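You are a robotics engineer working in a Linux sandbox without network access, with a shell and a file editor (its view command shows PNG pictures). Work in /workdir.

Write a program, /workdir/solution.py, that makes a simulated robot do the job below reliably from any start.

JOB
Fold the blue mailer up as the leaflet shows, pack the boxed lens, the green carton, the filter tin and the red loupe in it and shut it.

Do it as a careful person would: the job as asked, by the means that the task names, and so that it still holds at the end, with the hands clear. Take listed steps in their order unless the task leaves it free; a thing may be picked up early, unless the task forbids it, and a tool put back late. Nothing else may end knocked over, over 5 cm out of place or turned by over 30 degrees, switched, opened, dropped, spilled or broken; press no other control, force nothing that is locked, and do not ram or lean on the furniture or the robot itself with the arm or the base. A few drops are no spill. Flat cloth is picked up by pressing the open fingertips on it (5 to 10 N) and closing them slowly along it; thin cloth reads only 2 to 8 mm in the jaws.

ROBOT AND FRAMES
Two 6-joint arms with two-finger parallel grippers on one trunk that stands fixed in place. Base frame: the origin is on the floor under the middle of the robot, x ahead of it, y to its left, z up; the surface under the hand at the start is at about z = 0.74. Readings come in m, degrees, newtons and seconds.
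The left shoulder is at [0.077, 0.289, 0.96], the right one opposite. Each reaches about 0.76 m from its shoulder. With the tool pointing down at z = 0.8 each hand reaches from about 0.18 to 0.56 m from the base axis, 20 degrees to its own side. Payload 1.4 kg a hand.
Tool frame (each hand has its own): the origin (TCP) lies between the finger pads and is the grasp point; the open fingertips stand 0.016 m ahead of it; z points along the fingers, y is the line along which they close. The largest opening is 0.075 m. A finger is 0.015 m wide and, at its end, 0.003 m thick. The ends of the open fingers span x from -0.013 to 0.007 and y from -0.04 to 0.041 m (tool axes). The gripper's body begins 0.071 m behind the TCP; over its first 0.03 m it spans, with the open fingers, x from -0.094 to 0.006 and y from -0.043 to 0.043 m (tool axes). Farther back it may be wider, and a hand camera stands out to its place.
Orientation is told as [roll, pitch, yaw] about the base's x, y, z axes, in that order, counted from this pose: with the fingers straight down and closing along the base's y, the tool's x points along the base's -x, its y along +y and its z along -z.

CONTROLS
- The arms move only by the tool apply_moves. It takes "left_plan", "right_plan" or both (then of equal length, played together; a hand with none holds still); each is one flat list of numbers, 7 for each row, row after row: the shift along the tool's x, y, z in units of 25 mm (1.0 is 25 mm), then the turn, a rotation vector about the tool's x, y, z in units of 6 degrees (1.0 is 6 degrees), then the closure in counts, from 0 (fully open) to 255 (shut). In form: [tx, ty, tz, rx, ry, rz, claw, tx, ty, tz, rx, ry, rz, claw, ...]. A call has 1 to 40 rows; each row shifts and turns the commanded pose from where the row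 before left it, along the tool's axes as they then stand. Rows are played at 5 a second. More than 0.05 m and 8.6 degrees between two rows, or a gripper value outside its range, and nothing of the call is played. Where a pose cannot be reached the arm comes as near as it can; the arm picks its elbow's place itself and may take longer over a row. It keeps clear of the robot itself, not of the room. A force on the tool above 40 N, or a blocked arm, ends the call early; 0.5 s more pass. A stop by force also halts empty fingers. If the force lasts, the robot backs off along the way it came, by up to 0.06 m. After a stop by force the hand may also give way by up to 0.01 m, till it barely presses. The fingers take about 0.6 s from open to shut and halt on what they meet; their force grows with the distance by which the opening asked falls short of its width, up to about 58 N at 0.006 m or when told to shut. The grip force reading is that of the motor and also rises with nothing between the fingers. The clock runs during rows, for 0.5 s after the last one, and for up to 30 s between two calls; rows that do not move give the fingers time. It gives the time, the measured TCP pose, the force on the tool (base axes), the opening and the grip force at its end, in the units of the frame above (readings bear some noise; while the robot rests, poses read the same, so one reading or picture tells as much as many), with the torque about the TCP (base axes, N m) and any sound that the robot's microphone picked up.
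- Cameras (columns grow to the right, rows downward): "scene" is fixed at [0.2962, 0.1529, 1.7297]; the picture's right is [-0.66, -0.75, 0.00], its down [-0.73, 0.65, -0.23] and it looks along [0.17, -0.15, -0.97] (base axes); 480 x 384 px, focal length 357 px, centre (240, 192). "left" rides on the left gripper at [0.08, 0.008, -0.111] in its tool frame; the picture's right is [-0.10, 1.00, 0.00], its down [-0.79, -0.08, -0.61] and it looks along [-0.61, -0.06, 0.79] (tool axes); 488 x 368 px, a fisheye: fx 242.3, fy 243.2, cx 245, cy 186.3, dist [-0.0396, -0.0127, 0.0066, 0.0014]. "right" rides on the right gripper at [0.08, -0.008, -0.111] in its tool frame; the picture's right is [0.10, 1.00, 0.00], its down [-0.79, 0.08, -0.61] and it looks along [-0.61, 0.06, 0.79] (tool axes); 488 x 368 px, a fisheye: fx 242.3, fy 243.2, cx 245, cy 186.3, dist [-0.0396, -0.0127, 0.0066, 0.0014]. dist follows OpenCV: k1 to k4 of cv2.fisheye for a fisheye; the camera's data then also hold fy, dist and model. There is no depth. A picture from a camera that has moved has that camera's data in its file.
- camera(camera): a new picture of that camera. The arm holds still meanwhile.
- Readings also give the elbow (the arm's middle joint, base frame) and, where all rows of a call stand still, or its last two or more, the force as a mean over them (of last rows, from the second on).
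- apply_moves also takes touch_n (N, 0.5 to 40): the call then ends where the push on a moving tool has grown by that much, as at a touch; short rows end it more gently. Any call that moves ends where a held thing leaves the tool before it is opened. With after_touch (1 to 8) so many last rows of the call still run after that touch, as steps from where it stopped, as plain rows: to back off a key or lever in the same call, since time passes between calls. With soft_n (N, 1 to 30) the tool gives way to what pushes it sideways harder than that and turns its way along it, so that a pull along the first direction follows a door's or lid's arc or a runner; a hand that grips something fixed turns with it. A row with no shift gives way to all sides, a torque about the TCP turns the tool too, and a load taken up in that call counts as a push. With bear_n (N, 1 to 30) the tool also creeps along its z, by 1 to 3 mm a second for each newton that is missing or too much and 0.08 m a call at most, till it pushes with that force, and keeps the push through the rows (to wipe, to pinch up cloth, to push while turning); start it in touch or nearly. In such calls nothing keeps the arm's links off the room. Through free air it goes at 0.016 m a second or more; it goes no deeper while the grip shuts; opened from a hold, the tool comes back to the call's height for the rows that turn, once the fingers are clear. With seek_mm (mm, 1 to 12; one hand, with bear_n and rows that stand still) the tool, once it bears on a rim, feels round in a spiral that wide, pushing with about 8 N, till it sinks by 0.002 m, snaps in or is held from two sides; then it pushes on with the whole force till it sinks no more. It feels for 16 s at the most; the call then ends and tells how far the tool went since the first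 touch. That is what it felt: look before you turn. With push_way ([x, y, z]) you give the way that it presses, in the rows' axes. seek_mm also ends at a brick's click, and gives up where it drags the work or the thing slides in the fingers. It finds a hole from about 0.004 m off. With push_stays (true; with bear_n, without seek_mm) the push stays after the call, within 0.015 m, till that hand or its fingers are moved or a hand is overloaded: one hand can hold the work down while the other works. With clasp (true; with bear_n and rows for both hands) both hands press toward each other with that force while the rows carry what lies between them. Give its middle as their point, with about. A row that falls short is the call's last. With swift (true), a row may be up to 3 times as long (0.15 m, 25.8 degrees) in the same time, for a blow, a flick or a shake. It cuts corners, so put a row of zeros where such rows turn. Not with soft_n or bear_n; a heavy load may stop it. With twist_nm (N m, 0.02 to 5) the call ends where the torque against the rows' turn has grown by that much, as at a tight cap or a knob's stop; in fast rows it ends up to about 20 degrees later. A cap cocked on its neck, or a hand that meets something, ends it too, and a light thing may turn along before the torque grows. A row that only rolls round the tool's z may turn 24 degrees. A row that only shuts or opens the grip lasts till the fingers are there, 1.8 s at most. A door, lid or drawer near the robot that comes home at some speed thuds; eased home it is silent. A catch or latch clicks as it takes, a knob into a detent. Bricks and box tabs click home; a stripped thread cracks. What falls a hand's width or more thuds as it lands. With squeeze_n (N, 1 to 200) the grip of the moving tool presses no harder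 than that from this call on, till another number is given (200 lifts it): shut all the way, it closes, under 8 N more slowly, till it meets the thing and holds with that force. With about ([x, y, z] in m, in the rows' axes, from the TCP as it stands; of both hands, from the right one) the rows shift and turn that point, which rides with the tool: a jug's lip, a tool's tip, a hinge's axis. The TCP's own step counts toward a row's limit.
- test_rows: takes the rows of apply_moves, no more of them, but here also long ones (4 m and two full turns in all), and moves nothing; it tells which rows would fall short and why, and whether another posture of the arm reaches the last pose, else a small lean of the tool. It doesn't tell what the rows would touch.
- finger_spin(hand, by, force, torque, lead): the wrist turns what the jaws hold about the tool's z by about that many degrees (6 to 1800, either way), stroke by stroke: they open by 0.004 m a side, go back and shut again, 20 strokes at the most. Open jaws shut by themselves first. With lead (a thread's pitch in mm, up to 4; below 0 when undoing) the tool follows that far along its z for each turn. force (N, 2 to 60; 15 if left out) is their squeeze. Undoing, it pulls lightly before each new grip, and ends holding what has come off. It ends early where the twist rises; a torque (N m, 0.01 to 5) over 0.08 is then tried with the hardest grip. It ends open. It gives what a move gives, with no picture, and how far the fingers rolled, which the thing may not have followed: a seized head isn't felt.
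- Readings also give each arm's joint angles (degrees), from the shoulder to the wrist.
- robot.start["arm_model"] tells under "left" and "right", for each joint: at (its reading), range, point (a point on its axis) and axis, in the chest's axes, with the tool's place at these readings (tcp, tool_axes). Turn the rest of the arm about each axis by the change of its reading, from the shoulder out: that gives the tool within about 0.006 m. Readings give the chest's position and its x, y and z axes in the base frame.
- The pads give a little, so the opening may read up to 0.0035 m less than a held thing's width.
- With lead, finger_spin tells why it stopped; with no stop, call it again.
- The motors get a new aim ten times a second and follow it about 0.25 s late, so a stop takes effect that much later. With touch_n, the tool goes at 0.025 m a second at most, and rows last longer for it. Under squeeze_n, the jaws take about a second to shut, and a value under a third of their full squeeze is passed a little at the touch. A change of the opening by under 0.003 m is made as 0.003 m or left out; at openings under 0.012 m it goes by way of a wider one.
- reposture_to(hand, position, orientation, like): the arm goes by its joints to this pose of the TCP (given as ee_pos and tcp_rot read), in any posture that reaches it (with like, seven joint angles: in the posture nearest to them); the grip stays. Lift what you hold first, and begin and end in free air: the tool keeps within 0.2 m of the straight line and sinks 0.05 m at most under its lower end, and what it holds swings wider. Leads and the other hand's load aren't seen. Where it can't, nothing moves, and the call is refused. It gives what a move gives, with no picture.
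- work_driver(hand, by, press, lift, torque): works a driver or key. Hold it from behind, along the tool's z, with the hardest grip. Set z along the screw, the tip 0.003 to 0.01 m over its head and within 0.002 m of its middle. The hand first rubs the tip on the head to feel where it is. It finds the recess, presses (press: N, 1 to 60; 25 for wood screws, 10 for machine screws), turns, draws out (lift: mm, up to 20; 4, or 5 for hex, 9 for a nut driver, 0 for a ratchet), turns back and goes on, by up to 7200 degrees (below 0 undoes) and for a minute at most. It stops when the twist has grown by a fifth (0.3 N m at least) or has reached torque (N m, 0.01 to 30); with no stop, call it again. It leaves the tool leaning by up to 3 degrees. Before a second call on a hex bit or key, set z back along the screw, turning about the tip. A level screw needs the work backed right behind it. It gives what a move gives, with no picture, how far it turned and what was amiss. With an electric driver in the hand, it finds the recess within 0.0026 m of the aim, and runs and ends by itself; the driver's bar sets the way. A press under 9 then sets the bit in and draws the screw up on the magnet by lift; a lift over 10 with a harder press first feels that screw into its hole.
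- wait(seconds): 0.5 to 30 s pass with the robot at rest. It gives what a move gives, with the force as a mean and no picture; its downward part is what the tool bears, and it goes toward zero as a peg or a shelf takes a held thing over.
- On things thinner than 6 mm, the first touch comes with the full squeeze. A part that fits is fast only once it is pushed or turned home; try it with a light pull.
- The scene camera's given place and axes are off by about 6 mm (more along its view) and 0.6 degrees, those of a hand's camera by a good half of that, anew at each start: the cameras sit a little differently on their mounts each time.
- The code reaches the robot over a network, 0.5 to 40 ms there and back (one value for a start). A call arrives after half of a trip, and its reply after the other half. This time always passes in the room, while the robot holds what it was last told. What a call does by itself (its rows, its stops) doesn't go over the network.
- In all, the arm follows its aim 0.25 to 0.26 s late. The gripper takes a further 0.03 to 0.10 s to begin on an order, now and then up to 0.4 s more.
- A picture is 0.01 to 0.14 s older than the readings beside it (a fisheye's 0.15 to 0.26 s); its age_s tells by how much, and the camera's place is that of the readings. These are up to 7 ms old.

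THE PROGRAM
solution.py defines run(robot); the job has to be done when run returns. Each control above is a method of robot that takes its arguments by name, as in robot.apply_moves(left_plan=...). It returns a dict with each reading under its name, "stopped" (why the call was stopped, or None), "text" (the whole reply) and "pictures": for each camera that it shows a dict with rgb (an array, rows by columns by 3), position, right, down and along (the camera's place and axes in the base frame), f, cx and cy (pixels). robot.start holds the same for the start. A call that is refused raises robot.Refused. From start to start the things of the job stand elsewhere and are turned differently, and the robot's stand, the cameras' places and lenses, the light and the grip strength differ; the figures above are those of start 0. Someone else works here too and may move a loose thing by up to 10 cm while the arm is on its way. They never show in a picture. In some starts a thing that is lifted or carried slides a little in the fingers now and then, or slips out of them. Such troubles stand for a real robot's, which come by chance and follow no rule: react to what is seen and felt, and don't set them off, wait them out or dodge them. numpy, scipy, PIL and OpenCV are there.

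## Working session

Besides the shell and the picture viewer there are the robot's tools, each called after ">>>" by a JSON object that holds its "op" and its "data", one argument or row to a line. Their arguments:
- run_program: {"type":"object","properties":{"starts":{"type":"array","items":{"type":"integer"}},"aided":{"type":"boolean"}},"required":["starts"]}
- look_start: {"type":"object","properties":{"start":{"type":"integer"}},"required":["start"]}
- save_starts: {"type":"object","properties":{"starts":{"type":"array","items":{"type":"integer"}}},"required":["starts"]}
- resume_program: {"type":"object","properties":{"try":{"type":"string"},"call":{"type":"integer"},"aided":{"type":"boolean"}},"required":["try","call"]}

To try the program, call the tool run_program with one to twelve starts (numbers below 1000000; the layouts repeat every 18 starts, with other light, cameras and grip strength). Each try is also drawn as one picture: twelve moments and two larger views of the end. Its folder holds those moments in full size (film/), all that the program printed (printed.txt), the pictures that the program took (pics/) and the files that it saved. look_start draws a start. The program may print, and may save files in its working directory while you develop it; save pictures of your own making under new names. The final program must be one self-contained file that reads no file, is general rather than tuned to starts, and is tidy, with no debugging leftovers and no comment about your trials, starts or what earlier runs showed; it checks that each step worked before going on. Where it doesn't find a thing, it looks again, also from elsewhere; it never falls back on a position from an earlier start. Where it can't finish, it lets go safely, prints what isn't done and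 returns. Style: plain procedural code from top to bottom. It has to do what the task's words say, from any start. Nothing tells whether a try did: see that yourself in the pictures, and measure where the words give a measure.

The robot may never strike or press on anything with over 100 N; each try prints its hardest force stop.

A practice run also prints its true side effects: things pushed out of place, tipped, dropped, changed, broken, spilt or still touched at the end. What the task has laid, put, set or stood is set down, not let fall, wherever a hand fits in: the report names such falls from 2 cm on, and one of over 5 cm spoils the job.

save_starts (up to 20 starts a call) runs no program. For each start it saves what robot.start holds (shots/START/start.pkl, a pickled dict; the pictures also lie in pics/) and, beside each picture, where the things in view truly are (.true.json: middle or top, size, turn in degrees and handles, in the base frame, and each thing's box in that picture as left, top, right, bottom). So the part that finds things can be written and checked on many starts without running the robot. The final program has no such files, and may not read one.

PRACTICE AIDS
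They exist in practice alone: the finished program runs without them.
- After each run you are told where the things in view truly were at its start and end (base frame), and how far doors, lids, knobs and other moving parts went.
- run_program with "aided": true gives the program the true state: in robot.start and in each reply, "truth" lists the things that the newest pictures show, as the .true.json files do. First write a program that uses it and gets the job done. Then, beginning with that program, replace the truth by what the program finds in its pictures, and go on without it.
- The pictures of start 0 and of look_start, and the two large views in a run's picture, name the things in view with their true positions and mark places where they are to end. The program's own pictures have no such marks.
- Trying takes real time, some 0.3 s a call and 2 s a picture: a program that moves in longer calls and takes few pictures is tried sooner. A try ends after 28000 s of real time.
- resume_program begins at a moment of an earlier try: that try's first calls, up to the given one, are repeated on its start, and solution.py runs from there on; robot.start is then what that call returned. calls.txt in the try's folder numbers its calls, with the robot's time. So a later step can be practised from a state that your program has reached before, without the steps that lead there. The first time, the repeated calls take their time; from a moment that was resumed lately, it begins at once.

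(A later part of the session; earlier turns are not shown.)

View /tmp/v.png

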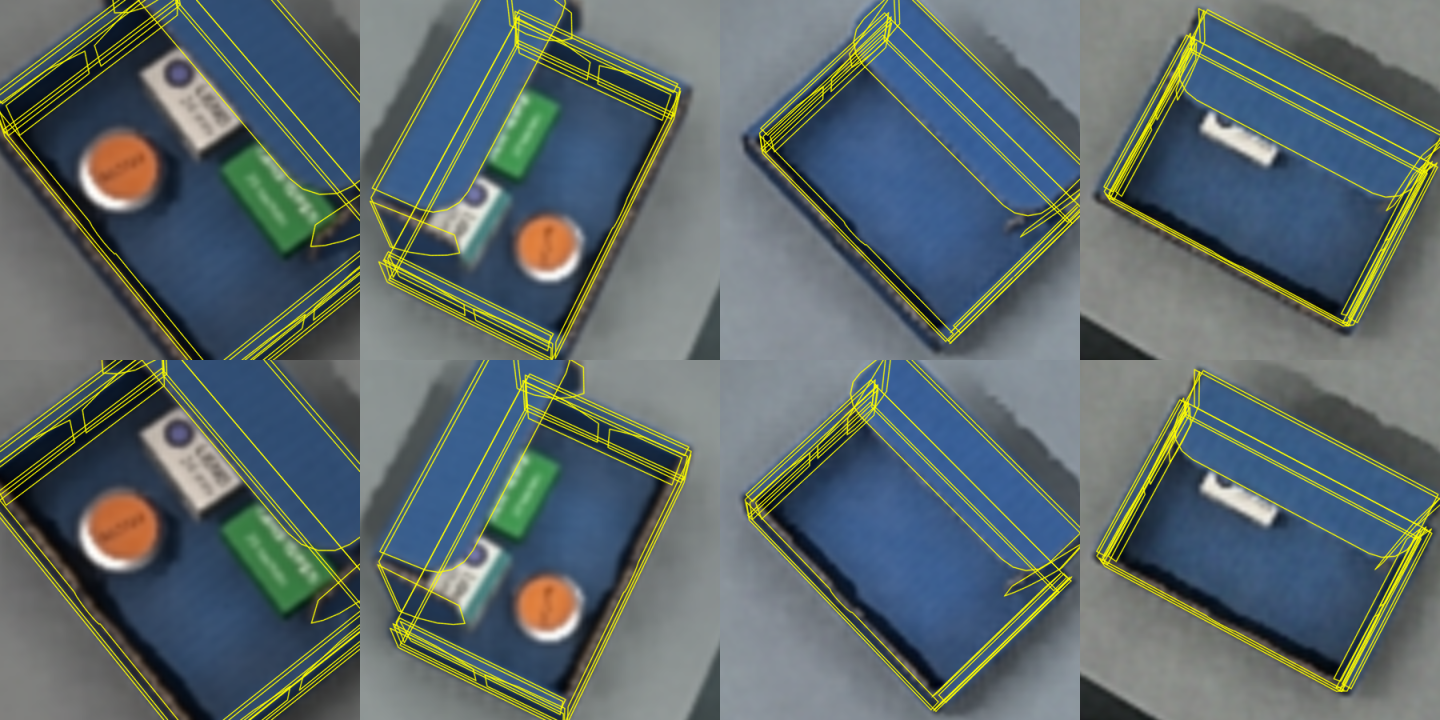

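```bash
cd /workdir; cat src/d_see.py
```

```text
# ---------------------------------------------------------------- seeing

def look(name):
    """A new picture, with its camera's true place."""
    picture = world.robot.camera(camera=name)["pictures"][name]
    R = Rotation.from_matrix(np.c_[picture["right"], picture["down"], picture["along"]]).as_matrix()
    view = SimpleNamespace(
        R=R, t=np.array(picture["position"]), dist=picture.get("dist") if name != "scene" else None,
        focal=np.array([picture["f"], picture.get("fy", picture["f"])]), centre=np.array([picture["cx"], picture["cy"]]),
        rgb=cv2.GaussianBlur(np.float32(picture["rgb"]), (0, 0), 0.6))
    hand = next((hand for hand in world.hands.values() if hand.name == name), None)
    if hand:
        p, R = read_pose(hand)
        view.q, view.mount = read_joints(hand), (R.T @ view.R, R.T @ (view.t - p))
        view.R, view.t = hand_camera(hand, view)
    else:
        view.R, view.t = nudged(view, world.scene_error)
    balls = [blocking_balls(arm, read_joints(arm), read_gap(arm) / 1000) for arm in world.hands.values()]
    view.free = free_pixels(view, np.vstack(balls))
    view.blue = blueness(view.rgb)
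    view.votes = blue_votes(view)
    return view


def hand_camera(hand, view):
    p, R = true_pose(hand, view.q)
    return R @ hand.true.mount_turn @ view.mount[0], p + R @ (view.mount[1] + hand.true.mount_shift)


def nudged(view, error):
    """The camera's axes and place after a small turn (degrees) and shift (mm)."""
    return from_rotvec(np.radians(error[:3])) @ view.R, view.t + error[3:] / 1000


def blocking_balls(hand, q, gap):
    joints = chain(hand.true, q)[3]
    return np.vstack([arm_balls(hand, q, gap), beads(joints[1], joints[2], 0.055, 6)]) + [0, 0, 0, 0.004]


def free_pixels(view, balls):
    """1 where the picture is not hidden by these balls, else 0."""
    free = np.zeros(view.rgb.shape[:2], np.float32)
    free[4:-4, 4:-4] = 1
    if view.dist is not None:
        free *= np.linalg.norm(np.dstack(np.indices(free.shape))[..., ::-1] - view.centre, axis=2) < 235
    depths = (balls[:, :3] - view.t) @ view.R[:, 2]
    for ball, depth in zip(balls, depths):
        if depth > 0.06:
            radius = view.focal[0] * ball[3] / (depth if view.dist is None else np.linalg.norm(ball[:3] - view.t))
            cv2.circle(free, np.int32(project(view, ball[:3])), int(radius + 1.5), 0, -1)
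    return free


def project(view, points, pose=None):
    R, t = pose or (view.R, view.t)
    local = (points - t) @ R
    if view.dist is None:
        return view.centre + view.focal * local[..., :2] / local[..., 2:]
    aside = np.linalg.norm(local[..., :2], axis=-1, keepdims=True) + 1e-9
    angle = np.minimum(np.arctan2(aside, local[..., 2:]), 1.6)
    return view.centre + view.focal * local[..., :2] / aside * angle * np.polyval([*view.dist[::-1], 1], angle ** 2)


def sample(image, pixels, outside=np.nan):
    """The image's values at these pixels."""
    if image.ndim == 3:
        return np.stack([sample(image[..., k], pixels, outside) for k in range(image.shape[2])], -1)
    return map_coordinates(image, [pixels[..., 1], pixels[..., 0]], order=1, cval=outside)


def descend(errors, x, spread, rounds, scale=np.inf):
    """Least squares with a prior round zero; errors beyond the scale count less. Gives the fit and its covariance."""
    for _ in range(rounds):
        r = errors(x)
        J = np.column_stack([(errors(x + step) - r) / step.sum() for step in np.diag(spread) / 100])
        weighted = J.T / (1 + (r / scale) ** 2)
        covariance = np.linalg.inv(weighted @ J + np.diag(spread ** -2.0))
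        x = x - covariance @ (weighted @ r + x / spread ** 2)
    return x, covariance


def paint(shape, loops):
    """A picture of the filled loops."""
    image = np.zeros(shape[:2], np.uint8)
    for loop in loops:
        cv2.fillPoly(image, [np.int32(loop * 16)], 255, cv2.LINE_AA, 4)
    return np.float32(image) / 255


def card_rims(box, eye):
    """For each panel, points round the face that is turned to the eye."""
    return [PANELS[name].rim @ R.T + t + 0.0015 * R[:, 2] * np.tanh(300 * (eye - t) @ R[:, 2])
            for name, (R, t) in panel_poses(box).items()]


def card_loops(view, box, pose=None):
    """The panels' outlines in the picture."""
    pose = pose or (view.R, view.t)
    return [project(view, rim, pose) for rim in card_rims(box, pose[1])]


def find_edges(view, pixels, normals, reach):
    """How far out along its normal the blue card ends at each pixel; nan where no such edge is seen."""
    offsets = np.arange(-reach - 2.5, reach + 2.6, 0.5)
    lines = pixels[:, None] + offsets[:, None] * normals[:, None]
    blue, colour = sample(view.blue, lines), sample(view.rgb, lines)
    light = colour.mean(2)
    fall = np.nan_to_num(blue[:, :-10] - blue[:, 10:]) * (light[:, 10:] > np.maximum(0.9 * light[:, :-10], 40))
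    first = (fall * np.exp(-(offsets[5:-5] / reach) ** 2 / 3)).argmax(1)
    across = np.take_along_axis(colour, (first[:, None] + np.arange(11))[..., None], 1)
    change = across[:, -1] - across[:, 0]
    outer = np.einsum("nsc,nc->ns", across - across[:, :1], change) / ((change ** 2).sum(1)[:, None] + 1e-6)
    found = offsets[first] + 0.5 * ((1 - np.clip(outer, 0, 1)).sum(1) - 0.5)
    return np.where(fall[np.arange(len(first)), first] > 0.06, found, np.nan)


def fit_outline(view, scene, spread, reaches):
    """Fit the card's outline to the picture. scene(x) gives the mailer and the camera's pose for the unknowns x.

    Gives x, its covariance, and the count and the share of the outline's points that then lie on an edge.
    """
    x = np.zeros(len(spread))
    for reach in reaches:
        loops = card_loops(view, *scene(x))
        pixels, card = np.vstack(loops), paint(view.rgb.shape, loops)
        normals = np.vstack([np.roll(loop, 1, 0) - np.roll(loop, -1, 0) for loop in loops]) @ [[0, 1], [-1, 0]]
        normals /= np.linalg.norm(normals, axis=1)[:, None] + 1e-9
        sides = [np.max([sample(card, pixels + way * far * normals, 1) for far in (2, 3.5, 5)], 0) > 0.3 for way in (1, -1)]
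        normals[sides[0]] *= -1
        outline = np.flatnonzero((sides[0] != sides[1]) & (sample(view.free, pixels, 0) > 0.9))
        found = find_edges(view, pixels[outline], normals[outline], reach)
        used, found = outline[np.isfinite(found)], found[np.isfinite(found)]
        noise = max(reach / 4, 0.6)

        def errors(x):
            return (((np.vstack(card_loops(view, *scene(x))) - pixels)[used] * normals[used]).sum(1) - found) / noise

        x, covariance = descend(errors, x, spread, 3, 1)
    hits = (np.abs(errors(x)) * noise < 1).sum()
    return x, covariance, hits, hits / max(len(outline), 1)


def table_grid(pitch):
    """Points all over the table's top, as rows along x and columns along y."""
    xs, ys = np.meshgrid(np.arange(0.05, 0.9, pitch), np.arange(-0.7, 0.65, pitch), indexing="ij")
    return np.dstack([xs, ys, np.full_like(xs, TABLE)])


def in_sight(view, points):
    return (sample(view.free, project(view, points), 0) > 0.9) & ((points - view.t) @ view.R[:, 2] > 0.03)


def table_colour(view):
    points = table_grid(0.02)[12:28, 11:58]
    pixels = project(view, points[in_sight(view, points)])
    pixels = pixels[sample(view.blue, pixels) < 0.11]
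    return np.median(sample(view.rgb, pixels), 0) if len(pixels) > 10 else np.full(3, view.rgb.mean())


def blueness(rgb):
    return (rgb[..., 2] - rgb[..., 0]) / (rgb.sum(-1) + 30)


def blue_votes(view):
    """For each pixel 1 if it is as blue as the card, -1 if it is not, and 0 if it is hidden."""
    return np.clip((view.blue - blueness(table_colour(view))) / 0.08 - 1, -1, 1) * view.free


def search_mailer(view, box, reach=1.0, turn=180):
    """The place and turn, this near to its own, at which a mailer that is folded like this one best covers the blue."""
    pitch, half = 0.005, 64
    grid = table_grid(pitch)
    votes, best = np.pad(sample(view.votes, project(view, grid), 0), half), (-np.inf,)
    near = np.hypot(grid[..., 0] - box["x"], grid[..., 1] - box["y"]) < reach
    for yaw in wrap(box["yaw"] + np.arange(-turn, turn, 4)):
        rims = card_rims(dict(box, x=0.4, y=0, yaw=yaw), view.t)
        shadows = [view.t + (rim - view.t) * (view.t[2] - TABLE) / (view.t[2] - rim[:, 2:]) for rim in rims]
        shape = paint((2 * half + 1,) * 2, [(shadow[:, 1::-1] - [0, 0.4]) / pitch + half for shadow in shadows])
        scores = np.where(near, cv2.matchTemplate(np.float32(votes), shape, cv2.TM_CCORR), -np.inf)
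        best = max(best, (scores.max(), *grid.reshape(-1, 3)[scores.argmax(), :2], yaw))
    return dict(box, x=best[1], y=best[2], yaw=best[3])


def cover(view, box):
    """How many blue pixels this mailer covers, less the others that it covers."""
    return (paint(view.votes.shape, card_loops(view, box)) * view.votes).sum()


def scan_mailer(view, box, spreads):
    """Try the unknowns one by one for the values at which the mailer best covers the blue."""
    box, first = dict(box), box

    def score(name, change):
        return cover(view, dict(box, **{name: first.get(name, 0) + change * spreads[name]})) - 6 * change ** 2

    for name in [*spreads] * 2:
        box[name] = first.get(name, 0) + spreads[name] * max(np.linspace(-3, 3, 19), key=lambda change: score(name, change))
    return box


def fit_mailer(view, box, loose, shift=8):
    """The mailer as the picture shows it, and the share of its outline that fits.

    loose gives the spread of the fold angles that may have changed, shift that of the place in mm.
    """
    spreads = dict(x=shift / 1000, y=shift / 1000, yaw=shift / 2, **loose)
    box = scan_mailer(view, box, spreads)

    def scene(x):
        return dict(box, **{name: box[name] + change for name, change in zip(spreads, x)}), (view.R, view.t)

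    x, _, hits, share = fit_outline(view, scene, np.array([*spreads.values()], float), (5, 3, 2, 2))
    return scene(x)[0], share if hits > 40 else 0


def observe(far=False, **loose):
    """Take the mailer's place, and these fold angles, from a new picture. With far, it may lie anywhere on the table."""
    view = look("scene")
    box, share = (world.box, 0) if far else fit_mailer(view, world.box, loose)
    for reach, turn in [(1.0, 180)] if far else [(0.12, 48), (0.3, 88)]:
        if share < (0.6 if reach < 0.2 else 0.25):
            elsewhere = fit_mailer(view, search_mailer(view, world.box, reach, turn), loose)
            if elsewhere[1] > share and (far or cover(view, elsewhere[0]) > max(1.15 * cover(view, box), 0)):
                box, share = elsewhere
    seen(box, share, [])
    demand(share > 0.2, "the mailer is not to be seen")
    world.box = box
    return view


def confirm(panel, unfolded, **loose):
    """Observe the mailer, and make sure that this panel does not still stand at its former angle."""
    view = observe(**loose)
    former = dict(world.box, **{panel: unfolded})
    change = np.subtract(*(paint(view.votes.shape, card_loops(view, box)) for box in (former, world.box)))
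    change *= cv2.erode(np.uint8(np.abs(change) > 0.5), np.ones((3, 3))) * view.free
    log('TIP confirm', panel, round((change * view.votes).sum()), round(np.abs(change).sum()))
    if (change * view.votes).sum() > 15 + 0.3 * np.abs(change).sum():
        world.box = former
        raise Trouble("the picture shows that the card is not folded")


def find_leaflet(view):
    """How far away the leaflet's foot is, to judge by the nearest of its blue drawings."""
    grid = table_grid(0.005)
    card = cv2.dilate(paint(view.rgb.shape, card_loops(view, world.box)), np.ones((7, 7)))
    blue = sample(view.votes - card, project(view, grid), 0) > 0.3
    blue = cv2.erode(np.uint8(blue & (np.abs(grid[..., 1]) < 0.3) & (grid[..., 0] > 0.58)), np.ones((5, 7)))
    return grid[blue > 0, 0].min() - 0.04 if blue.any() else 0.6
```

```bash
cd /workdir; cat /tmp/ev.py; wc -l src/*.py
```

```text
exec(open('/workdir/dev/views.py').read())
import time
if not os.path.exists('/tmp/V118.pkl'):
    V=[]
    for s in(36,39,41,43,45,47,48,49,50,51,52,53):
        W=[v for v in load_views(f'118_start{s}','scene') if v.truth and v.tag[:4] in('Lock','Pack') or v.tag in('FoldLidWings','CreasLeftSide')]
        W=list({v.tag:v for v in W if v.truth}.values())
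        for v in W: v.s=s;del v.raw
        V+=W
    pickle.dump(V,open('/tmp/V118.pkl','wb'))
V=pickle.load(open('/tmp/V118.pkl','rb'))
def ev(name,loose,prep=None,fix={}):
    E=[]
    for v in V:
        if v.tag in('LockRightSide','CreasLeftSide'): continue
        v=copy.copy(v);prep and prep(v)
        b,s=fit_mailer(v,{**v.prior,**fix},loose);E.append([(b['x']-v.truth['x'])*1e3,(b['y']-v.truth['y'])*1e3,wrap(b['yaw']-v.truth['yaw']),s,v.s])
    E=np.array(E);print(name,'mean',E[:,:3].mean(0).round(1),'rms',np.sqrt((E[:,:3]**2).mean(0)).round(1),'max',np.abs(E[:,:3]).max(0).round(1),'share',np.percentile(E[:,3],[0,10,50]).round(2),'x:',[round(E[E[:,4]==s,0].mean(),1) for s in np.unique(E[:,4])].__str__().replace('np.float64','').replace('(','').replace(')',''),flush=True)
def dark(v):
    l=v.rgb.mean(2)/table_colour(v).mean();v.blue=v.blue+.3*np.clip(1-l/.5,0,1)
if __name__=='__main__':
    print(np.mean([[v.truth.get(k,np.nan) for k in('back','lid','tuck')] for v in V if v.tag[:4]=='Pack'],0),np.nanmean([[v.truth.get(k,np.nan) for k in('back','lid','tuck')] for v in V if v.tag=='LockLeftSide'],0))
    ev('now',{});ev('lid',dict(lid=2,tuck=6));ev('dark',{},dark);ev('dark lid',dict(lid=2,tuck=6),dark)
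  192 src/a_arm.py
  120 src/b_blank.py
  289 src/c_move.py
  249 src/d_see.py
   61 src/d_spot.py
  117 src/e_start.py
  108 src/e_tpush.py
  446 src/f_fold.py
  287 src/g_pack.py
   71 src/h_job.py
 1940 total
```

```bash
cd /workdir; cat src/g_pack.py src/h_job.py
```

```text
# ---------------------------------------------------------------- packing and shutting

GRIP = 12       # N with which a thing is held


def look_over(x, y):
    """A picture of this spot from a hand that is brought over it, or None if no hand gets there."""
    options = []
    for hand in world.hands.values():
        around = obstacles(hand)
        for heading, pitch in itertools.product(range(-90, 91, 30), (0, 20)):
            pose = mark(hand, (0, -60, 110 + pitch), (0, pitch, 0), OPEN, frame=own_frame(hand, x, y, heading))
            options.append((min(ease(hand, [pose], around), 40) + 60 * min(hand.side * y, 0) - abs(heading) / 30, hand, pose))
    room, hand, pose = max(options, key=lambda option: option[0])
    if room > 10:
        with suppress(Trouble):
            rest(other(hand))
            travel(hand, pose)
            return look(hand.name)


def in_mailer(place):
    """How far (mm) this place is to the left and to the back of the mailer's middle, or None if it is not within the walls."""
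    box = world.box
    right, back = np.subtract(place[:2], (box["x"], box["y"])) @ rot(Z, box["yaw"])[:2, :2] * 1000
    return np.array([-right, back]) if box["innerL"] and abs(right) < 85 and abs(back) < 57 else None


def recognise(view, name, least, *where):
    """Note where and how the thing lies, if the picture shows it that well. Gives its likeliest place."""
    def taken(place):
        inside = in_mailer(place)
        if inside is not None:
            return any(np.linalg.norm(inside - ITEMS[packed].place) < 15 for packed in world.packed)
        return any(np.hypot(x - place[0], y - place[1]) < 0.025 for x, y, _ in world.items.values())

    shapes = ITEMS[name].shapes[:None if name in world.handled else 1]
    fits = [(*spot_item(view, shape, *where), shape) for shape in shapes]
    score, place, shape = max(fits, key=lambda fit: fit[0] + 0.1 * (fit[2] is shapes[0]) - taken(fit[1]))
    found(name, score, place, str(shape.size))
    if score > least and not taken(place):
        world.items[name], world.shapes[name] = place, shape
    return place[:2]


def find_item(name):
    """Look for a thing from above, and if that fails with the hands: in one spot after the other, and under the tuck flap."""
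    view, last = look("scene"), world.items.pop(name, None)
    guess = recognise(view, name, 0.6)
    inside = [(world.box["x"], world.box["y"]), (0.04, 0.065)] if world.box["innerL"] else None
    if inside and name not in world.items:
        recognise(view, name, 0.45, *inside)
    last = last[:2] if last else guess
    spots = [(world.far - back, y) for back in (0.34, 0.12) for y in (-0.41, -0.14, 0.13, 0.38)]
    for spot in [last, guess, *sorted(spots, key=lambda spot: np.hypot(*np.subtract(spot, last)))]:
        view = name not in world.items and look_over(*spot)
        if view:
            recognise(view, name, 0.6, spot, (0.15, 0.15))
    if inside and name not in world.items:
        left, right = world.hands.values()
        rest(right)
        travel(left, mark(left, (0, -50, 110), (0, 30, 0), OPEN))
        recognise(look(left.name), name, 0.2, *inside)
    demand(name in world.items, f"the {name} is not to be seen")


def grasp_mark(hand, frame, pitch, gap, back=0, up=0, roll=0):
    """The hand on a thing that stands at the frame's origin, or drawn back and up from there (mm)."""
    return mark(hand, (0, -2 - back, 7 + up), (0, pitch, roll), gap, frame=frame)


def way_in(hand, frame, pitch, gap):
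    """Marks down to a thing. From the first, the hand's camera looks at it as steeply as the arm's reach allows."""
    lean = max(pitch, 0) * np.interp(np.hypot(frame[0][0] - 0.06, frame[0][1] - 0.3 * hand.side), (0.46, 0.58), (0.5, 1))
    back = 10 if pitch >= 0 else -5
    return [grasp_mark(hand, frame, min(lean, pitch), gap, back, 50 + lean), grasp_mark(hand, frame, pitch, gap, back, 25),
            grasp_mark(hand, frame, pitch, gap)]


def grasps(name, pitches, turns):
    """Ways to take a thing, the easiest first: (ease, hand, heading, pitch). At no turn it is taken across its width."""
    x, y, yaw = world.items[name]
    headings = range(-160, 181, 20) if world.shapes[name].round else [yaw + turn for turn in turns]
    found = []
    for hand in world.hands.values():
        around = obstacles(hand, name)
        for heading, pitch in itertools.product(headings, pitches):
            room = ease(hand, way_in(hand, own_frame(hand, x, y, heading), pitch, OPEN), around)
            found.append((min(room, 50) + 30 * min(hand.side * y, 0) - abs(pitch) / 10, hand, heading, pitch))
    return sorted(found, key=lambda grasp: -grasp[0])


def check_grip(hand, name):
    demand(read_gap(hand) > 17, f"the {name} has slipped out of the fingers")


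def pick(hand, name, heading, pitch):
    """Look at a thing from close by, take it and lift it."""
    shape, (x, y, yaw) = world.shapes[name], world.items[name]
    rest(other(hand))
    travel(hand, way_in(hand, own_frame(hand, x, y, heading), pitch, OPEN)[0])
    score, place = spot_item(look(hand.name), shape, (x, y), (0.03, 0.03))
    found(name, score, place, 'close')
    if D.dry: score, place = 1, (x, y, yaw)
    turn = 0 if shape.round else wrap(place[2] - yaw, 180)
    demand(score > 0.55 and np.hypot(place[0] - x, place[1] - y) < 0.02 and abs(turn) < 25, f"the {name} is no longer where it was")
    frame = own_frame(hand, *place[:2], heading + turn)
    glide(hand, *way_in(hand, frame, pitch, OPEN)[1:])
    world.handled.add(name)
    demand(fingertip(hand, 0, frame)[2] < 15, f"the fingers do not get down beside the {name}")
    glide(hand, *[grasp_mark(hand, frame, pitch, 0)] * 8, squeeze_n=GRIP)
    note(hand, 'grip')
    width, slack = shape.size[int(abs(wrap(heading - yaw, 180)) < 45)], 0 if shape is ITEMS[name].shapes[0] else 6
    demand(width - 6 - slack < read_gap(hand) < width + 2.5 + slack, f"the fingers have not caught the {name} squarely")
    hand.load = SimpleNamespace(name=name, frame=frame, pitch=pitch)
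    glide(hand, grasp_mark(hand, frame, pitch, 0, 0, 10), grasp_mark(hand, frame, pitch, 0, 10 * np.sign(pitch), 50), step=10)
    note(hand, 'lifted')
    check_grip(hand, name)


def put_down(hand, frame, pitch):
    """Stand the load on the table."""
    travel(hand, way_in(hand, frame, pitch, 0)[0])
    glide(hand, *way_in(hand, frame, pitch, 0)[1:])
    check_grip(hand, hand.load.name)
    hand.load, marks = None, way_in(hand, frame, pitch, OPEN)
    glide(hand, *[marks[-1]] * 3, *marks[-2::-1], squeeze_n=200)


def pitch_for(place):
    """The pitch at which the hand gets to a place in the mailer between the front wall and the tuck flap."""
    return np.interp(place[1], (-23, 27), (23, 44))


def way_into_mailer(hand, place, gap):
    """Marks that lead under the tuck flap and between the wings to a place in the mailer."""
    u, v, pitch = hand.side * place[0], place[1] - 2, pitch_for(place)
    stations = ((-27, 105, 50), (-23, 49, 49), (-15, 29, (49 + pitch) / 2), (0.6 * v - 6, 15, pitch + 2), (v, 10, pitch))
    return [mark(hand, (u, v, z), (0, lean, -u / 4), gap) for v, z, lean in stations]


def set_in_place(hand, name, marks):
    """Lead a thing through the marks to its place in the mailer, let it go and come out."""
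    glide(hand, *marks, step=8)
    note(hand, 'set')
    check_grip(hand, name)
    demand(fingertip(hand)[2] < 24, f"the {name} does not get down into the mailer")
    hand.load = None
    world.packed.append(name)
    del world.items[name]
    glide(hand, *[shifted(hand, gap=read_gap(hand) + 8)] * 4, squeeze_n=200)
    come_out(hand)
    note(hand, 'out')
    rest(hand)


def lower_into_mailer(hand, name):
    marks = way_into_mailer(hand, ITEMS[name].place, 0)
    travel(hand, marks[0])
    check_grip(hand, name)
    hand.way_out = marks[::-1]
    set_in_place(hand, name, marks[1:])


def shift_in_mailer(name, place):
    """Take a thing that has fallen into the mailer to its place there."""
    shape, hand = world.shapes[name], world.hands[1 if place[0] > 0 else -1]
    cos, sin = np.abs(polar(1, 0 if shape.round else world.items[name][2] - world.box["yaw"]))
    gap = min(shape.size[0] * cos + shape.size[1] * sin + 14, OPEN)
    marks = way_into_mailer(hand, np.clip(place, (-42, -30), (42, 30)), gap)
    rest(other(hand))
    travel(hand, marks[0])
    hand.way_out = marks[::-1]
    glide(hand, *marks[1:])
    glide(hand, *[shifted(hand, gap=0)] * 8, squeeze_n=GRIP)
    note(hand, 'regrip')
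    check_grip(hand, name)
    marks = way_into_mailer(hand, ITEMS[name].place, 0)
    hand.way_out = marks[::-1]
    set_in_place(hand, name, [shifted(hand, (0, 0, 6)), *marks[-2:]])


def park(name):
    """Stand a thing at the side of the table, turned so that it can be packed from there."""
    plans = []
    for room, hand, heading, pitch in grasps(name, (0, 15, 30, 45, 55, -15, -30), (0, 90, 180, 270))[:3]:
        turn = 0 if world.shapes[name].round else wrap(heading - world.items[name][2], 180)
        around = obstacles(hand, name)
        for x, facing, flip in itertools.product((0.39, 0.45, 0.51, 0.57), range(-60, 61, 30), (1, -1)):
            put, take = (own_frame(hand, x, 0.4 * hand.side, facing + extra) for extra in (turn * flip, 0))
            rooms = [ease(hand, way_in(hand, frame, lean, OPEN), around)
                     for frame, lean in ((put, pitch), (take, pitch_for(ITEMS[name].place)))]
            plans.append((min(room, *rooms) + min(*rooms, 70) / 4, hand, heading, pitch, put, facing))
    _, hand, heading, pitch, put, facing = max(plans, key=lambda plan: plan[0])
    log('TIP', 'park', name, _, hand.name, heading, pitch, put[0], facing)
    pick(hand, name, heading, pitch)
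    put_down(hand, put, pitch)
    world.items[name] = (*put[0][:2], facing)
    rest(hand)


def clear_away(name):
    """Take a thing out of the work place, if it stands there."""
    if world.troubled:
        find_item(name)
    place = world.items[name][:2]
    if abs(place[1]) < 0.34 or cKDTree(card_points(world.box)[:, :2]).query(place)[0] < 0.07:
        park(name)


def pack(name):
    if name in world.packed:
        return
    if world.troubled:
        find_item(name)
    if not in_place(3):
        turn_mailer(world.hands[1])
    place, pitches = in_mailer(world.items[name]), [pitch_for(ITEMS[name].place)]
    if place is None:
        if grasps(name, pitches, (0, 180))[0][0] < 8:
            park(name)
        _, hand, heading, pitch = grasps(name, pitches, (0, 180))[0]
        log('TIP', name, _, hand.name, heading, pitch)
        pick(hand, name, heading, pitch)
        lower_into_mailer(hand, name)
    elif np.linalg.norm(place - ITEMS[name].place) > 8 and world.troubled < 4:
        shift_in_mailer(name, place)
    else:
        world.packed.append(name)
        del world.items[name]
    observe()


def astride(hand, lid, tuck, lean, gap, on_lid=3.3, on_tuck=2):
    """One fingertip on the lid and one on the tuck flap, to both sides of their crease."""
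    (along, out), (down, front) = (np.array([polar(1, angle + 90), polar(1, angle)]) for angle in (lid, lid + tuck))
    back = np.linalg.solve(np.c_[along, down], 2 * (out - front) - polar(gap, lean))[0]
    v, z = 59 + (115 - back) * along + 2 * out
    return mark(hand, (0, v, z), (90, 35, -lean), gap, 1, (0, *(-on_lid * out - on_tuck * front)))


def over_lid(hand, v, z, lean, gap=70, load=0):
    return mark(hand, (0, v, z), (90, 35, -lean), gap, 1, (0, 0, -load))


def lid_angle(hand):
    """How far the lid is down, as the hand's camera shows it from the side."""
    travel(hand, mark(hand, (150, -20, 115), (90, 20, 0), OPEN))
    view = look(hand.name)
    covers = {lid: cover(view, dict(world.box, lid=lid, tuck=100 if lid > 60 else 80)) for lid in range(1, 92, 3)}
    world.box["lid"] = max(covers, key=covers.get)
    log('TIP lid', world.box["lid"], [round(covers[k]) for k in (1, 46, 61, 70, 79, 85, 91)], state())
    return world.box["lid"]


def lead_lid_down(hand):
    """Lead the lid down with one finger while the other keeps the tuck flap in."""
    stages = [(0, 105, 0, 42, 0, 2), (15, 110, 3, 40), (30, 114, 6, 38), (45, 117, 12, 38), (58, 120, 20, 38), (67, 120, 25, 38), (75, 118, 28, 38)]
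    marks = [astride(hand, *stage) for stage in stages if stage[0] > world.box["lid"] - 15]
    p, R, gap, _ = marks[0]
    travel(hand, (p + 0.052 * Z + [0.009, 0, 0], R, gap + 0.006, np.zeros(6)))
    glide(hand, (p + 0.015 * Z + [0.009, 0, 0], R, gap + 0.006, np.zeros(6)))
    glide(hand, marks[0])
    for pose in marks[1:]:
        follow(hand, pose, most=2); note(hand, 'astride', 1)
    glide(hand, over_lid(hand, -18, 80, 10, 55, 4))


def shut_lid(hand):
    """Press the lid home and hold it there till the crease has set. Only friction keeps it shut, so see that it stays."""
    if world.troubled and lid_angle(hand) > 80:
        return rest(hand)
    if world.box["lid"] < 60:
        lead_lid_down(hand)
    else:
        travel(hand, over_lid(hand, -18, 125, -5))
    glide(hand, over_lid(hand, -22, 70, -5, load=4))
    glide(hand, over_lid(hand, -24, 60, -5, load=5), over_lid(hand, -24, 60, -5, load=10)); note(hand, 'pressed', 1)
    demand(50 < fingertip(hand, 1)[2] < 63, "the finger does not come to rest on a shut lid")
    world.box.update(lid=91, tuck=95)
    for _ in range(2):
        world.robot.wait(seconds=30)
    for z, load in ((60, 5), (60, 2), (61, 0), (64, 0), (110, 0)):
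        glide(hand, over_lid(hand, -24, z, -5, load=load)); note(hand, 'off', 1)
    world.robot.wait(seconds=10)
    demand(lid_angle(hand) > 80, "the lid has sprung up")
    rest(hand)
# ---------------------------------------------------------------- the job

def recover():
    """Bring the hands to rest, stand a thing that is still held back on the table, and look at the mailer anew."""
    withdraw()
    for hand in world.hands.values():
        if hand.load:
            with suppress(Trouble):
                put_down(hand, hand.load.frame, hand.load.pitch)
                rest(hand)
    if world.box:
        with suppress(Trouble):
            observe(**{panel: 10 for panel in ("back", "outerL", "outerR") if 10 < world.box[panel] < 87})


def attempt(what, tries, step):
    """Do a step again till it passes its checks. Tells whether it did."""
    for count in range(tries):
        world.troubled = count
        try:
            step()
            return True
        except Trouble as trouble:
            print(f"Trying to {what}: {trouble}.")
            failed(trouble)
            recover()
    return False


def lid_hand():
    """The hand on the lid's side of the mailer."""
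    return world.hands[1 if abs(wrap(world.box["yaw"])) < 90 else -1]


def in_the_middle(step, *arguments):
    """Do a step once the mailer, if it has crept away, is back in its place."""
    turn_mailer(world.hands[1])
    step(*arguments)


def list_steps():
    """Each step of the job: what it is, how often it may be tried, and the function that does it."""
    left, right = world.hands.values()
    steps = [("measure the arms", 2, measure_robot)]
    steps += [(f"find the {name}", 2, partial(find_item, name)) for name in ITEMS]
    steps += [(f"clear the {name} away", 6, partial(clear_away, name)) for name in ITEMS]
    steps += [("slide the mailer into place", 2, station_mailer),
              ("crease the front wall", 3, lambda: start_front_wall(other(lid_hand()))),
              ("fold the tuck flap", 3, lambda: fold_tuck(lid_hand())),
              ("fold the back wall", 3, lambda: fold_back_wall(lid_hand())),
              ("fold the front wall", 3, lambda: fold_front_wall(other(lid_hand()))),
              ("turn the mailer", 4, lambda: turn_mailer(lid_hand()))]
    for hand in (right, left):
        steps += [(f"fold the {hand.name} back ear", 3, partial(in_the_middle, fold_back_ear, hand)),
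                  (f"fold the {hand.name} front ear", 3, partial(in_the_middle, fold_front_ear, hand)),
                  (f"crease the {hand.name} side", 3, partial(in_the_middle, crease_side, hand)),
                  (f"lock the {hand.name} side", 3, partial(in_the_middle, close_side, hand))]
    steps += [("fold the lid's wings", 3, partial(in_the_middle, fold_wings)),
              ("straighten the mailer", 3, partial(turn_mailer, left))]
    steps += [(f"pack the {name}", 6, partial(pack, name)) for name in ITEMS]
    return steps + [("shut the lid", 8, partial(shut_lid, right))]


def run(robot):
    vars(world).update(robot=robot, reply=robot.start, box={}, items={}, shapes={}, handled=set(), packed=[], far=0.6,
                       scene_error=np.zeros(6), clicks=0)
    world.hands = {1: make_hand("left", 1), -1: make_hand("right", -1)}
    steps = list_steps()
    while steps and attempt(*steps[0]):
        steps.pop(0)
    print("Not done: " + ", ".join(step[0] for step in steps) + "." if steps else "The mailer is folded, packed and shut.")
```

```bash
cd /workdir; cat src/b_blank.py src/d_spot.py; cat dev/seq.py
```

```text
# ---------------------------------------------------------------- the mailer

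def arc(x, y, radius, first, last, count):
    return [np.add((x, y), polar(radius, angle)) for angle in np.linspace(first, last, count)]


def rim_points(corners, step):
    """Points (m) round a flat outline (mm), about this many mm apart."""
    corners = np.c_[np.array(corners), np.zeros(len(corners))]
    return np.vstack([np.linspace(a, b, int(np.linalg.norm(b - a) / step) + 1, endpoint=False)
                      for a, b in zip(corners, np.roll(corners, -1, 0))]) / 1000


def make_panels():
    """Each panel of the flat blank: its parent, a point and the axis of its crease, its outline (mm).

    The origin is the middle of the base, y points to the lid and x to the right.
    """
    panels = {
        "base": (None, (0, 0), X, [(-93, -59), (93, -59), (93, 59), (-93, 59)]),
        "front": ("base", (0, -59), -X, [(-90, -117), *arc(0, -117, 10.5, 180, 0, 7), (90, -117), (90, -59), (-90, -59)]),
        "back": ("base", (0, 59), X, [(-90, 59), (90, 59), (90, 117), (-90, 117)]),
        "lid": ("back", (0, 117), X, [(-83, 117), (83, 117), (83, 232), (-83, 232)]),
        "tuck": ("lid", (0, 232), X, [(-78, 232), (78, 232), *arc(58, 263, 20, 0, 90, 5), *arc(-58, 263, 20, 90, 180, 5)]),
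    }
    for sign, side in ((1, "R"), (-1, "L")):
        for name, parent, x, outline in (
                ("fear", "front", 90, [(90, -116), (121, -113), (145, -99), (145, -62), (90, -61)]),
                ("bear", "back", 90, [(90, 61), (145, 62), (145, 99), (121, 113), (90, 116)]),
                ("outer", "base", 93, [(93, -59.5), (151.5, -59.5), (151.5, 59.5), (93, 59.5)]),
                ("top", "outer" + side, 151.5, [(151.5, -57), (158, -57), (158, 57), (151.5, 57)]),
                ("inner", "top" + side, 158, [(158, -56), (215, -54), (215, 54), (158, 56)]),
                ("wing", "lid", 82, [(82, 120), (95, 123), (110, 134), (122, 150), (131, 167), (131, 209), (82, 225)])):
            panels[name + side] = (parent, (sign * x, 0), -sign * Y, [(sign * a, b) for a, b in outline][::sign])
    return {name: SimpleNamespace(parent=parent, pivot=np.array([*pivot, 0]) / 1000, axis=axis, rim=rim_points(outline, 5))
            for name, (parent, pivot, axis, outline) in panels.items()}


PANELS = make_panels()


def panel_poses(box):
    """Axes and origin of each panel in the base frame, for a mailer at this place and with these fold angles."""
    poses = {}
    for name, panel in PANELS.items():
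        if panel.parent is None:
            poses[name] = rot(Z, box["yaw"]), np.array([box["x"], box["y"], TABLE + 0.0015])
        else:
            (R, t), fold = poses[panel.parent], rot(panel.axis, box.get(name, 0))
            poses[name] = R @ fold, t + R @ (panel.pivot - fold @ panel.pivot)
    return poses


def card_points(box):
    """Points all over the card."""
    points = []
    for name, (R, t) in panel_poses(box).items():
        rim = PANELS[name].rim
        points += [(rim * share + rim.mean(0) * (1 - share)) @ R.T + t for share in (1, 0.75, 0.5, 0.25)]
    return np.vstack(points)


# ---------------------------------------------------------------- the things to pack

def disc(width, z, x=0, y=0):
    return np.c_[np.array(arc(x, y, width / 2, 0, 345, 24)), np.full(24, z)] / 1000


def patch(length, width, z, x=0, y=0):
    return np.array([(x + a * length / 2, y + b * width / 2, z) for a, b in ((1, 1), (-1, 1), (-1, -1), (1, -1))]) / 1000


def lying(*discs):
    """These discs of a round thing that lies on its side."""
    return np.vstack(discs)[:, ::-1] + [-0.014, 0, 0.017]


def make_shape(size, sides, *top):
    """A thing's length, width and height (mm), the colour of its sides, and shapes on top with their colours.

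    Colours are multiples of the table's.
    """
    round_ = size[0] == size[1]
    foot = disc(size[0], 0) if round_ else patch(*size[:2], 0)
    return SimpleNamespace(size=size, round=round_, outline=foot[:, :2], layers=[(np.vstack([foot, top[0][0]]), sides), *top])


def tumbled(shape, *sizes):
    """The looks of a box that shows one of its plain faces."""
    return [shape, *(make_shape(size, shape.layers[0][1], (patch(*size), shape.layers[1][1])) for size in sizes)]


# For each thing its place in the mailer (mm to the left and to the back), and its shapes: upright, then as it may lie after a fall.
ITEMS = {
    "boxed lens": SimpleNamespace(place=(27, 29), shapes=tumbled(
        make_shape((52, 36, 27), (1.0, 0.95, 0.9), (patch(52, 36, 27), (1.65, 1.6, 1.5)),
                   (patch(52, 7, 27, 0, 14.5), (0.4, 1.0, 0.97)), (patch(24, 17, 27, 11, -2.5), (1.35, 1.3, 1.25)),
                   (disc(16, 27, -14, -2), (0.25, 0.25, 0.3)), (disc(10, 27, -14, -2), (0.85, 0.8, 1.35))),
        (52, 36, 27), (52, 27, 36))),
    "green carton": SimpleNamespace(place=(-26, 27), shapes=tumbled(
        make_shape((56, 34, 22), (0.2, 0.68, 0.28), (patch(56, 34, 22), (0.43, 1.25, 0.6)),
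                   (patch(48, 6, 22, 0, 5), (1.05, 1.6, 1.1)), (patch(32, 6, 22, 0, -9), (0.8, 1.4, 0.9))),
        (56, 34, 22), (56, 22, 34))),
    "filter tin": SimpleNamespace(place=(29, -23), shapes=[
        make_shape((45, 45, 20), (0.9, 0.9, 0.9), (disc(45, 20), (1.3, 1.3, 1.3)), (disc(36, 20), (1.7, 0.88, 0.36))),
        make_shape((45, 45, 20), (0.9, 0.9, 0.9), (disc(45, 20), (1.3, 1.3, 1.3)))]),
    "red loupe": SimpleNamespace(place=(-29, -22), shapes=[
        make_shape((38, 38, 28), (0.9, 0.35, 0.35), (disc(31, 28), (1.4, 0.42, 0.45)), (disc(21, 28), (0.75, 0.76, 1.25))),
        make_shape((38, 38, 28), (0.9, 0.35, 0.35), (disc(38, 28), (1.2, 0.35, 0.35)), (disc(32, 28), (0.6, 0.2, 0.2))),
        make_shape((28, 35, 35), (0.8, 0.8, 0.8), (lying(disc(38, 0), disc(28, 28)), (1.2, 0.35, 0.33)),
                   (lying(disc(31, 20), disc(31, 27)), (0.4, 0.35, 0.35)))]),
}


def item_points(name):
    """Points on the rim and the top of a thing."""
    shape, (x, y, yaw) = world.shapes[name], world.items[name]
    rim = np.vstack(np.linspace(shape.outline, np.roll(shape.outline, 1, 0), 2 if shape.round else 8))
    layers = [np.c_[rim * share, np.full(len(rim), shape.size[2] * height / 1000)] for share, height in ((1, 0.4), (1, 1), (0.4, 1))]
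    return np.vstack(layers) @ rot(Z, yaw).T + [x, y, TABLE]
# ---------------------------------------------------------------- seeing the things

FINE = 0.0005       # m to a pixel in the drawings of the things


def tints(colours):
    """Colours (multiples of the table's) in a form that is zero for the table and cares little about shade."""
    logs = np.log((np.float32(colours) + 0.15) / 1.15)
    light = logs.mean(-1, keepdims=True)
    return logs - light + 0.65 * np.maximum(light, 0.3 * light)


def tinted(view, points):
    """The tints at these points, but zero where they are hidden or show the card."""
    card = cv2.dilate(paint(view.rgb.shape, card_loops(view, world.box)), np.ones((7, 7))) * np.clip(view.votes + 0.7, 0, 1)
    pixels = project(view, points)
    colours = tints(sample(view.rgb, pixels, 0) / table_colour(view))
    unlike = np.clip(np.abs(colours @ np.float32([-0.45, 1, -0.55])) / 0.12 - 1, 0, 1)      # greener or redder than the card's blue
    return colours * (in_sight(view, points) * (1 - sample(card, pixels, 0) * (1 - unlike)))[..., None]


def draw_item(shape, yaw, eye, blur):
    """The thing's tints on the plane of its top, as seen from this eye over its foot, and how much each spot counts."""
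    picture, covers, height = np.ones((201, 201, 3), np.float32), [], shape.size[2] / 1000
    for points, colour in shape.layers:
        points = points @ rot(Z, yaw).T
        flat = eye + (points - eye) * (eye[2] - height) / (eye[2] - points[:, 2:])
        covers.append(paint(picture.shape, [cv2.convexHull(np.float32(flat[:, 1::-1] / FINE + 100))[:, 0]]))
        picture += covers[-1][..., None] * (np.float32(colour) - picture)
    near = np.minimum(8 * cv2.GaussianBlur(covers[1], (0, 0), 8), 1)
    return tints(cv2.GaussianBlur(picture, (0, 0), blur / FINE)), near * (1 - 0.6 * (covers[0] - covers[1]).clip(0))


def match_item(view, shape, middle, reach, coarse, yaws):
    """The best fit of the thing within this reach of the middle: how much of its looks is there, its x, y and yaw."""
    best = (-np.inf,)
    half, pitch, eye = 100 // coarse, FINE * coarse, view.t - [*middle, TABLE]
    xs, ys = (at + pitch * np.arange(-int(far / pitch) - half, int(far / pitch) + half + 1) for at, far in zip(middle, reach))
    grid = np.dstack([*np.meshgrid(xs, ys, indexing="ij"), np.full((len(xs), len(ys)), TABLE + shape.size[2] / 1000)])
    seen = cv2.GaussianBlur(tinted(view, grid), (0, 0), 0.0012 / pitch)
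    blur = np.hypot(0.0012, 0.85 * np.linalg.norm(eye) / view.focal[0])
    for yaw in [0] if shape.round else yaws:
        drawn, weight = (a[::coarse, ::coarse] for a in draw_item(shape, yaw, eye, blur))
        drawn -= np.average(drawn.mean(2), weights=weight)
        common, power, shade = (cv2.matchTemplate(a, b.copy(), cv2.TM_CCORR) for a, b in (
            (seen, drawn * weight[..., None]), ((seen ** 2).sum(2), weight), (seen.sum(2), weight)))
        strength = common / ((drawn ** 2).sum(2) * weight).sum()
        fits = common * np.abs(strength) / (power - shade ** 2 / (3 * weight.sum()) + 1e-3)
        fits *= np.minimum(np.minimum(np.abs(strength) / 0.8, 1), 1.6 / np.maximum(strength, 1))
        best = max(best, (fits.max(), *grid[half:-half, half:-half].reshape(-1, 3)[fits.argmax(), :2], yaw))
    return best


def spot_item(view, shape, middle=None, reach=None):
    """Where the picture shows the thing, by default anywhere on the table: how well, and its x, y and yaw."""
    if middle is None:
        return max(spot_item(view, shape, (world.far - 0.235, y), (0.255, 0.135)) for y in (-0.41, -0.14, 0.13, 0.4))
    fit = match_item(view, shape, middle, reach, 4, range(0, 360, 10))
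    for far, coarse, turns in ((0.01, 2, range(-12, 13, 4)), (0.003, 1, range(-3, 4))):
        fit = match_item(view, shape, fit[1:3], (far, far), coarse, [fit[3] + turn for turn in turns])
    return fit[0], fit[1:]
exec(open('/workdir/dev/h.py').read())
def tagof(what): return ''.join(w[:5].title() for w in what.replace("'s","").split() if w not in('the','into','away','blue','boxed','green','filter','red'))
def failed(e):
    import traceback
    tb=' < '.join(f'{f.name}:{f.lineno}' for f in traceback.extract_tb(e.__traceback__)[:0:-1])
    msg=f'TIP retry {D.tag} call {D.n}: {e} | {tb}'
    if D.dry: print(msg)
    else: log(msg,*(f"{h.name[0]}:{np.round(fingertip(h))} g{read_gap(h):.0f}" for h in world.hands.values() if world.box),state() if D.truth else '')
_demand=demand
def demand(c,t): D.dry or _demand(c,t)
_observe,_confirm,_find=observe,confirm,find_item
def observe(*a,**k):
    if not D.dry: return _observe(*a,**k)
def confirm(*a,**k):
    if not D.dry: return _confirm(*a,**k)
def hook(tag): pass
def go(robot,keepfile=None,last=None,first=None,pre=None,once=False):
    with session(robot,keepfile=keepfile) as (L,R):
        vars(world).setdefault('packed',[])
        for h in(L,R): h.letter=h.name[0].upper()
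        if world.box: world.box={**dict.fromkeys(PANELS,0),**world.box}
        if pre: pre()
        T=list_steps();tags=[tagof(t[0]) for t in T];i=tags.index(first) if first else tags.index(keepfile[1])+1 if keepfile else 0
        for tag,t in list(zip(tags,T))[i:tags.index(last)+1 if last else None]:
            D.tag=tag;hook(tag)
            if not attempt(t[0],1 if once else t[1],t[2]): log('TIP FAIL',tag);break
            keep(tag)
            if tag[:4] in('Pack','Shut') and D.truth and not D.dry: item_state()
```

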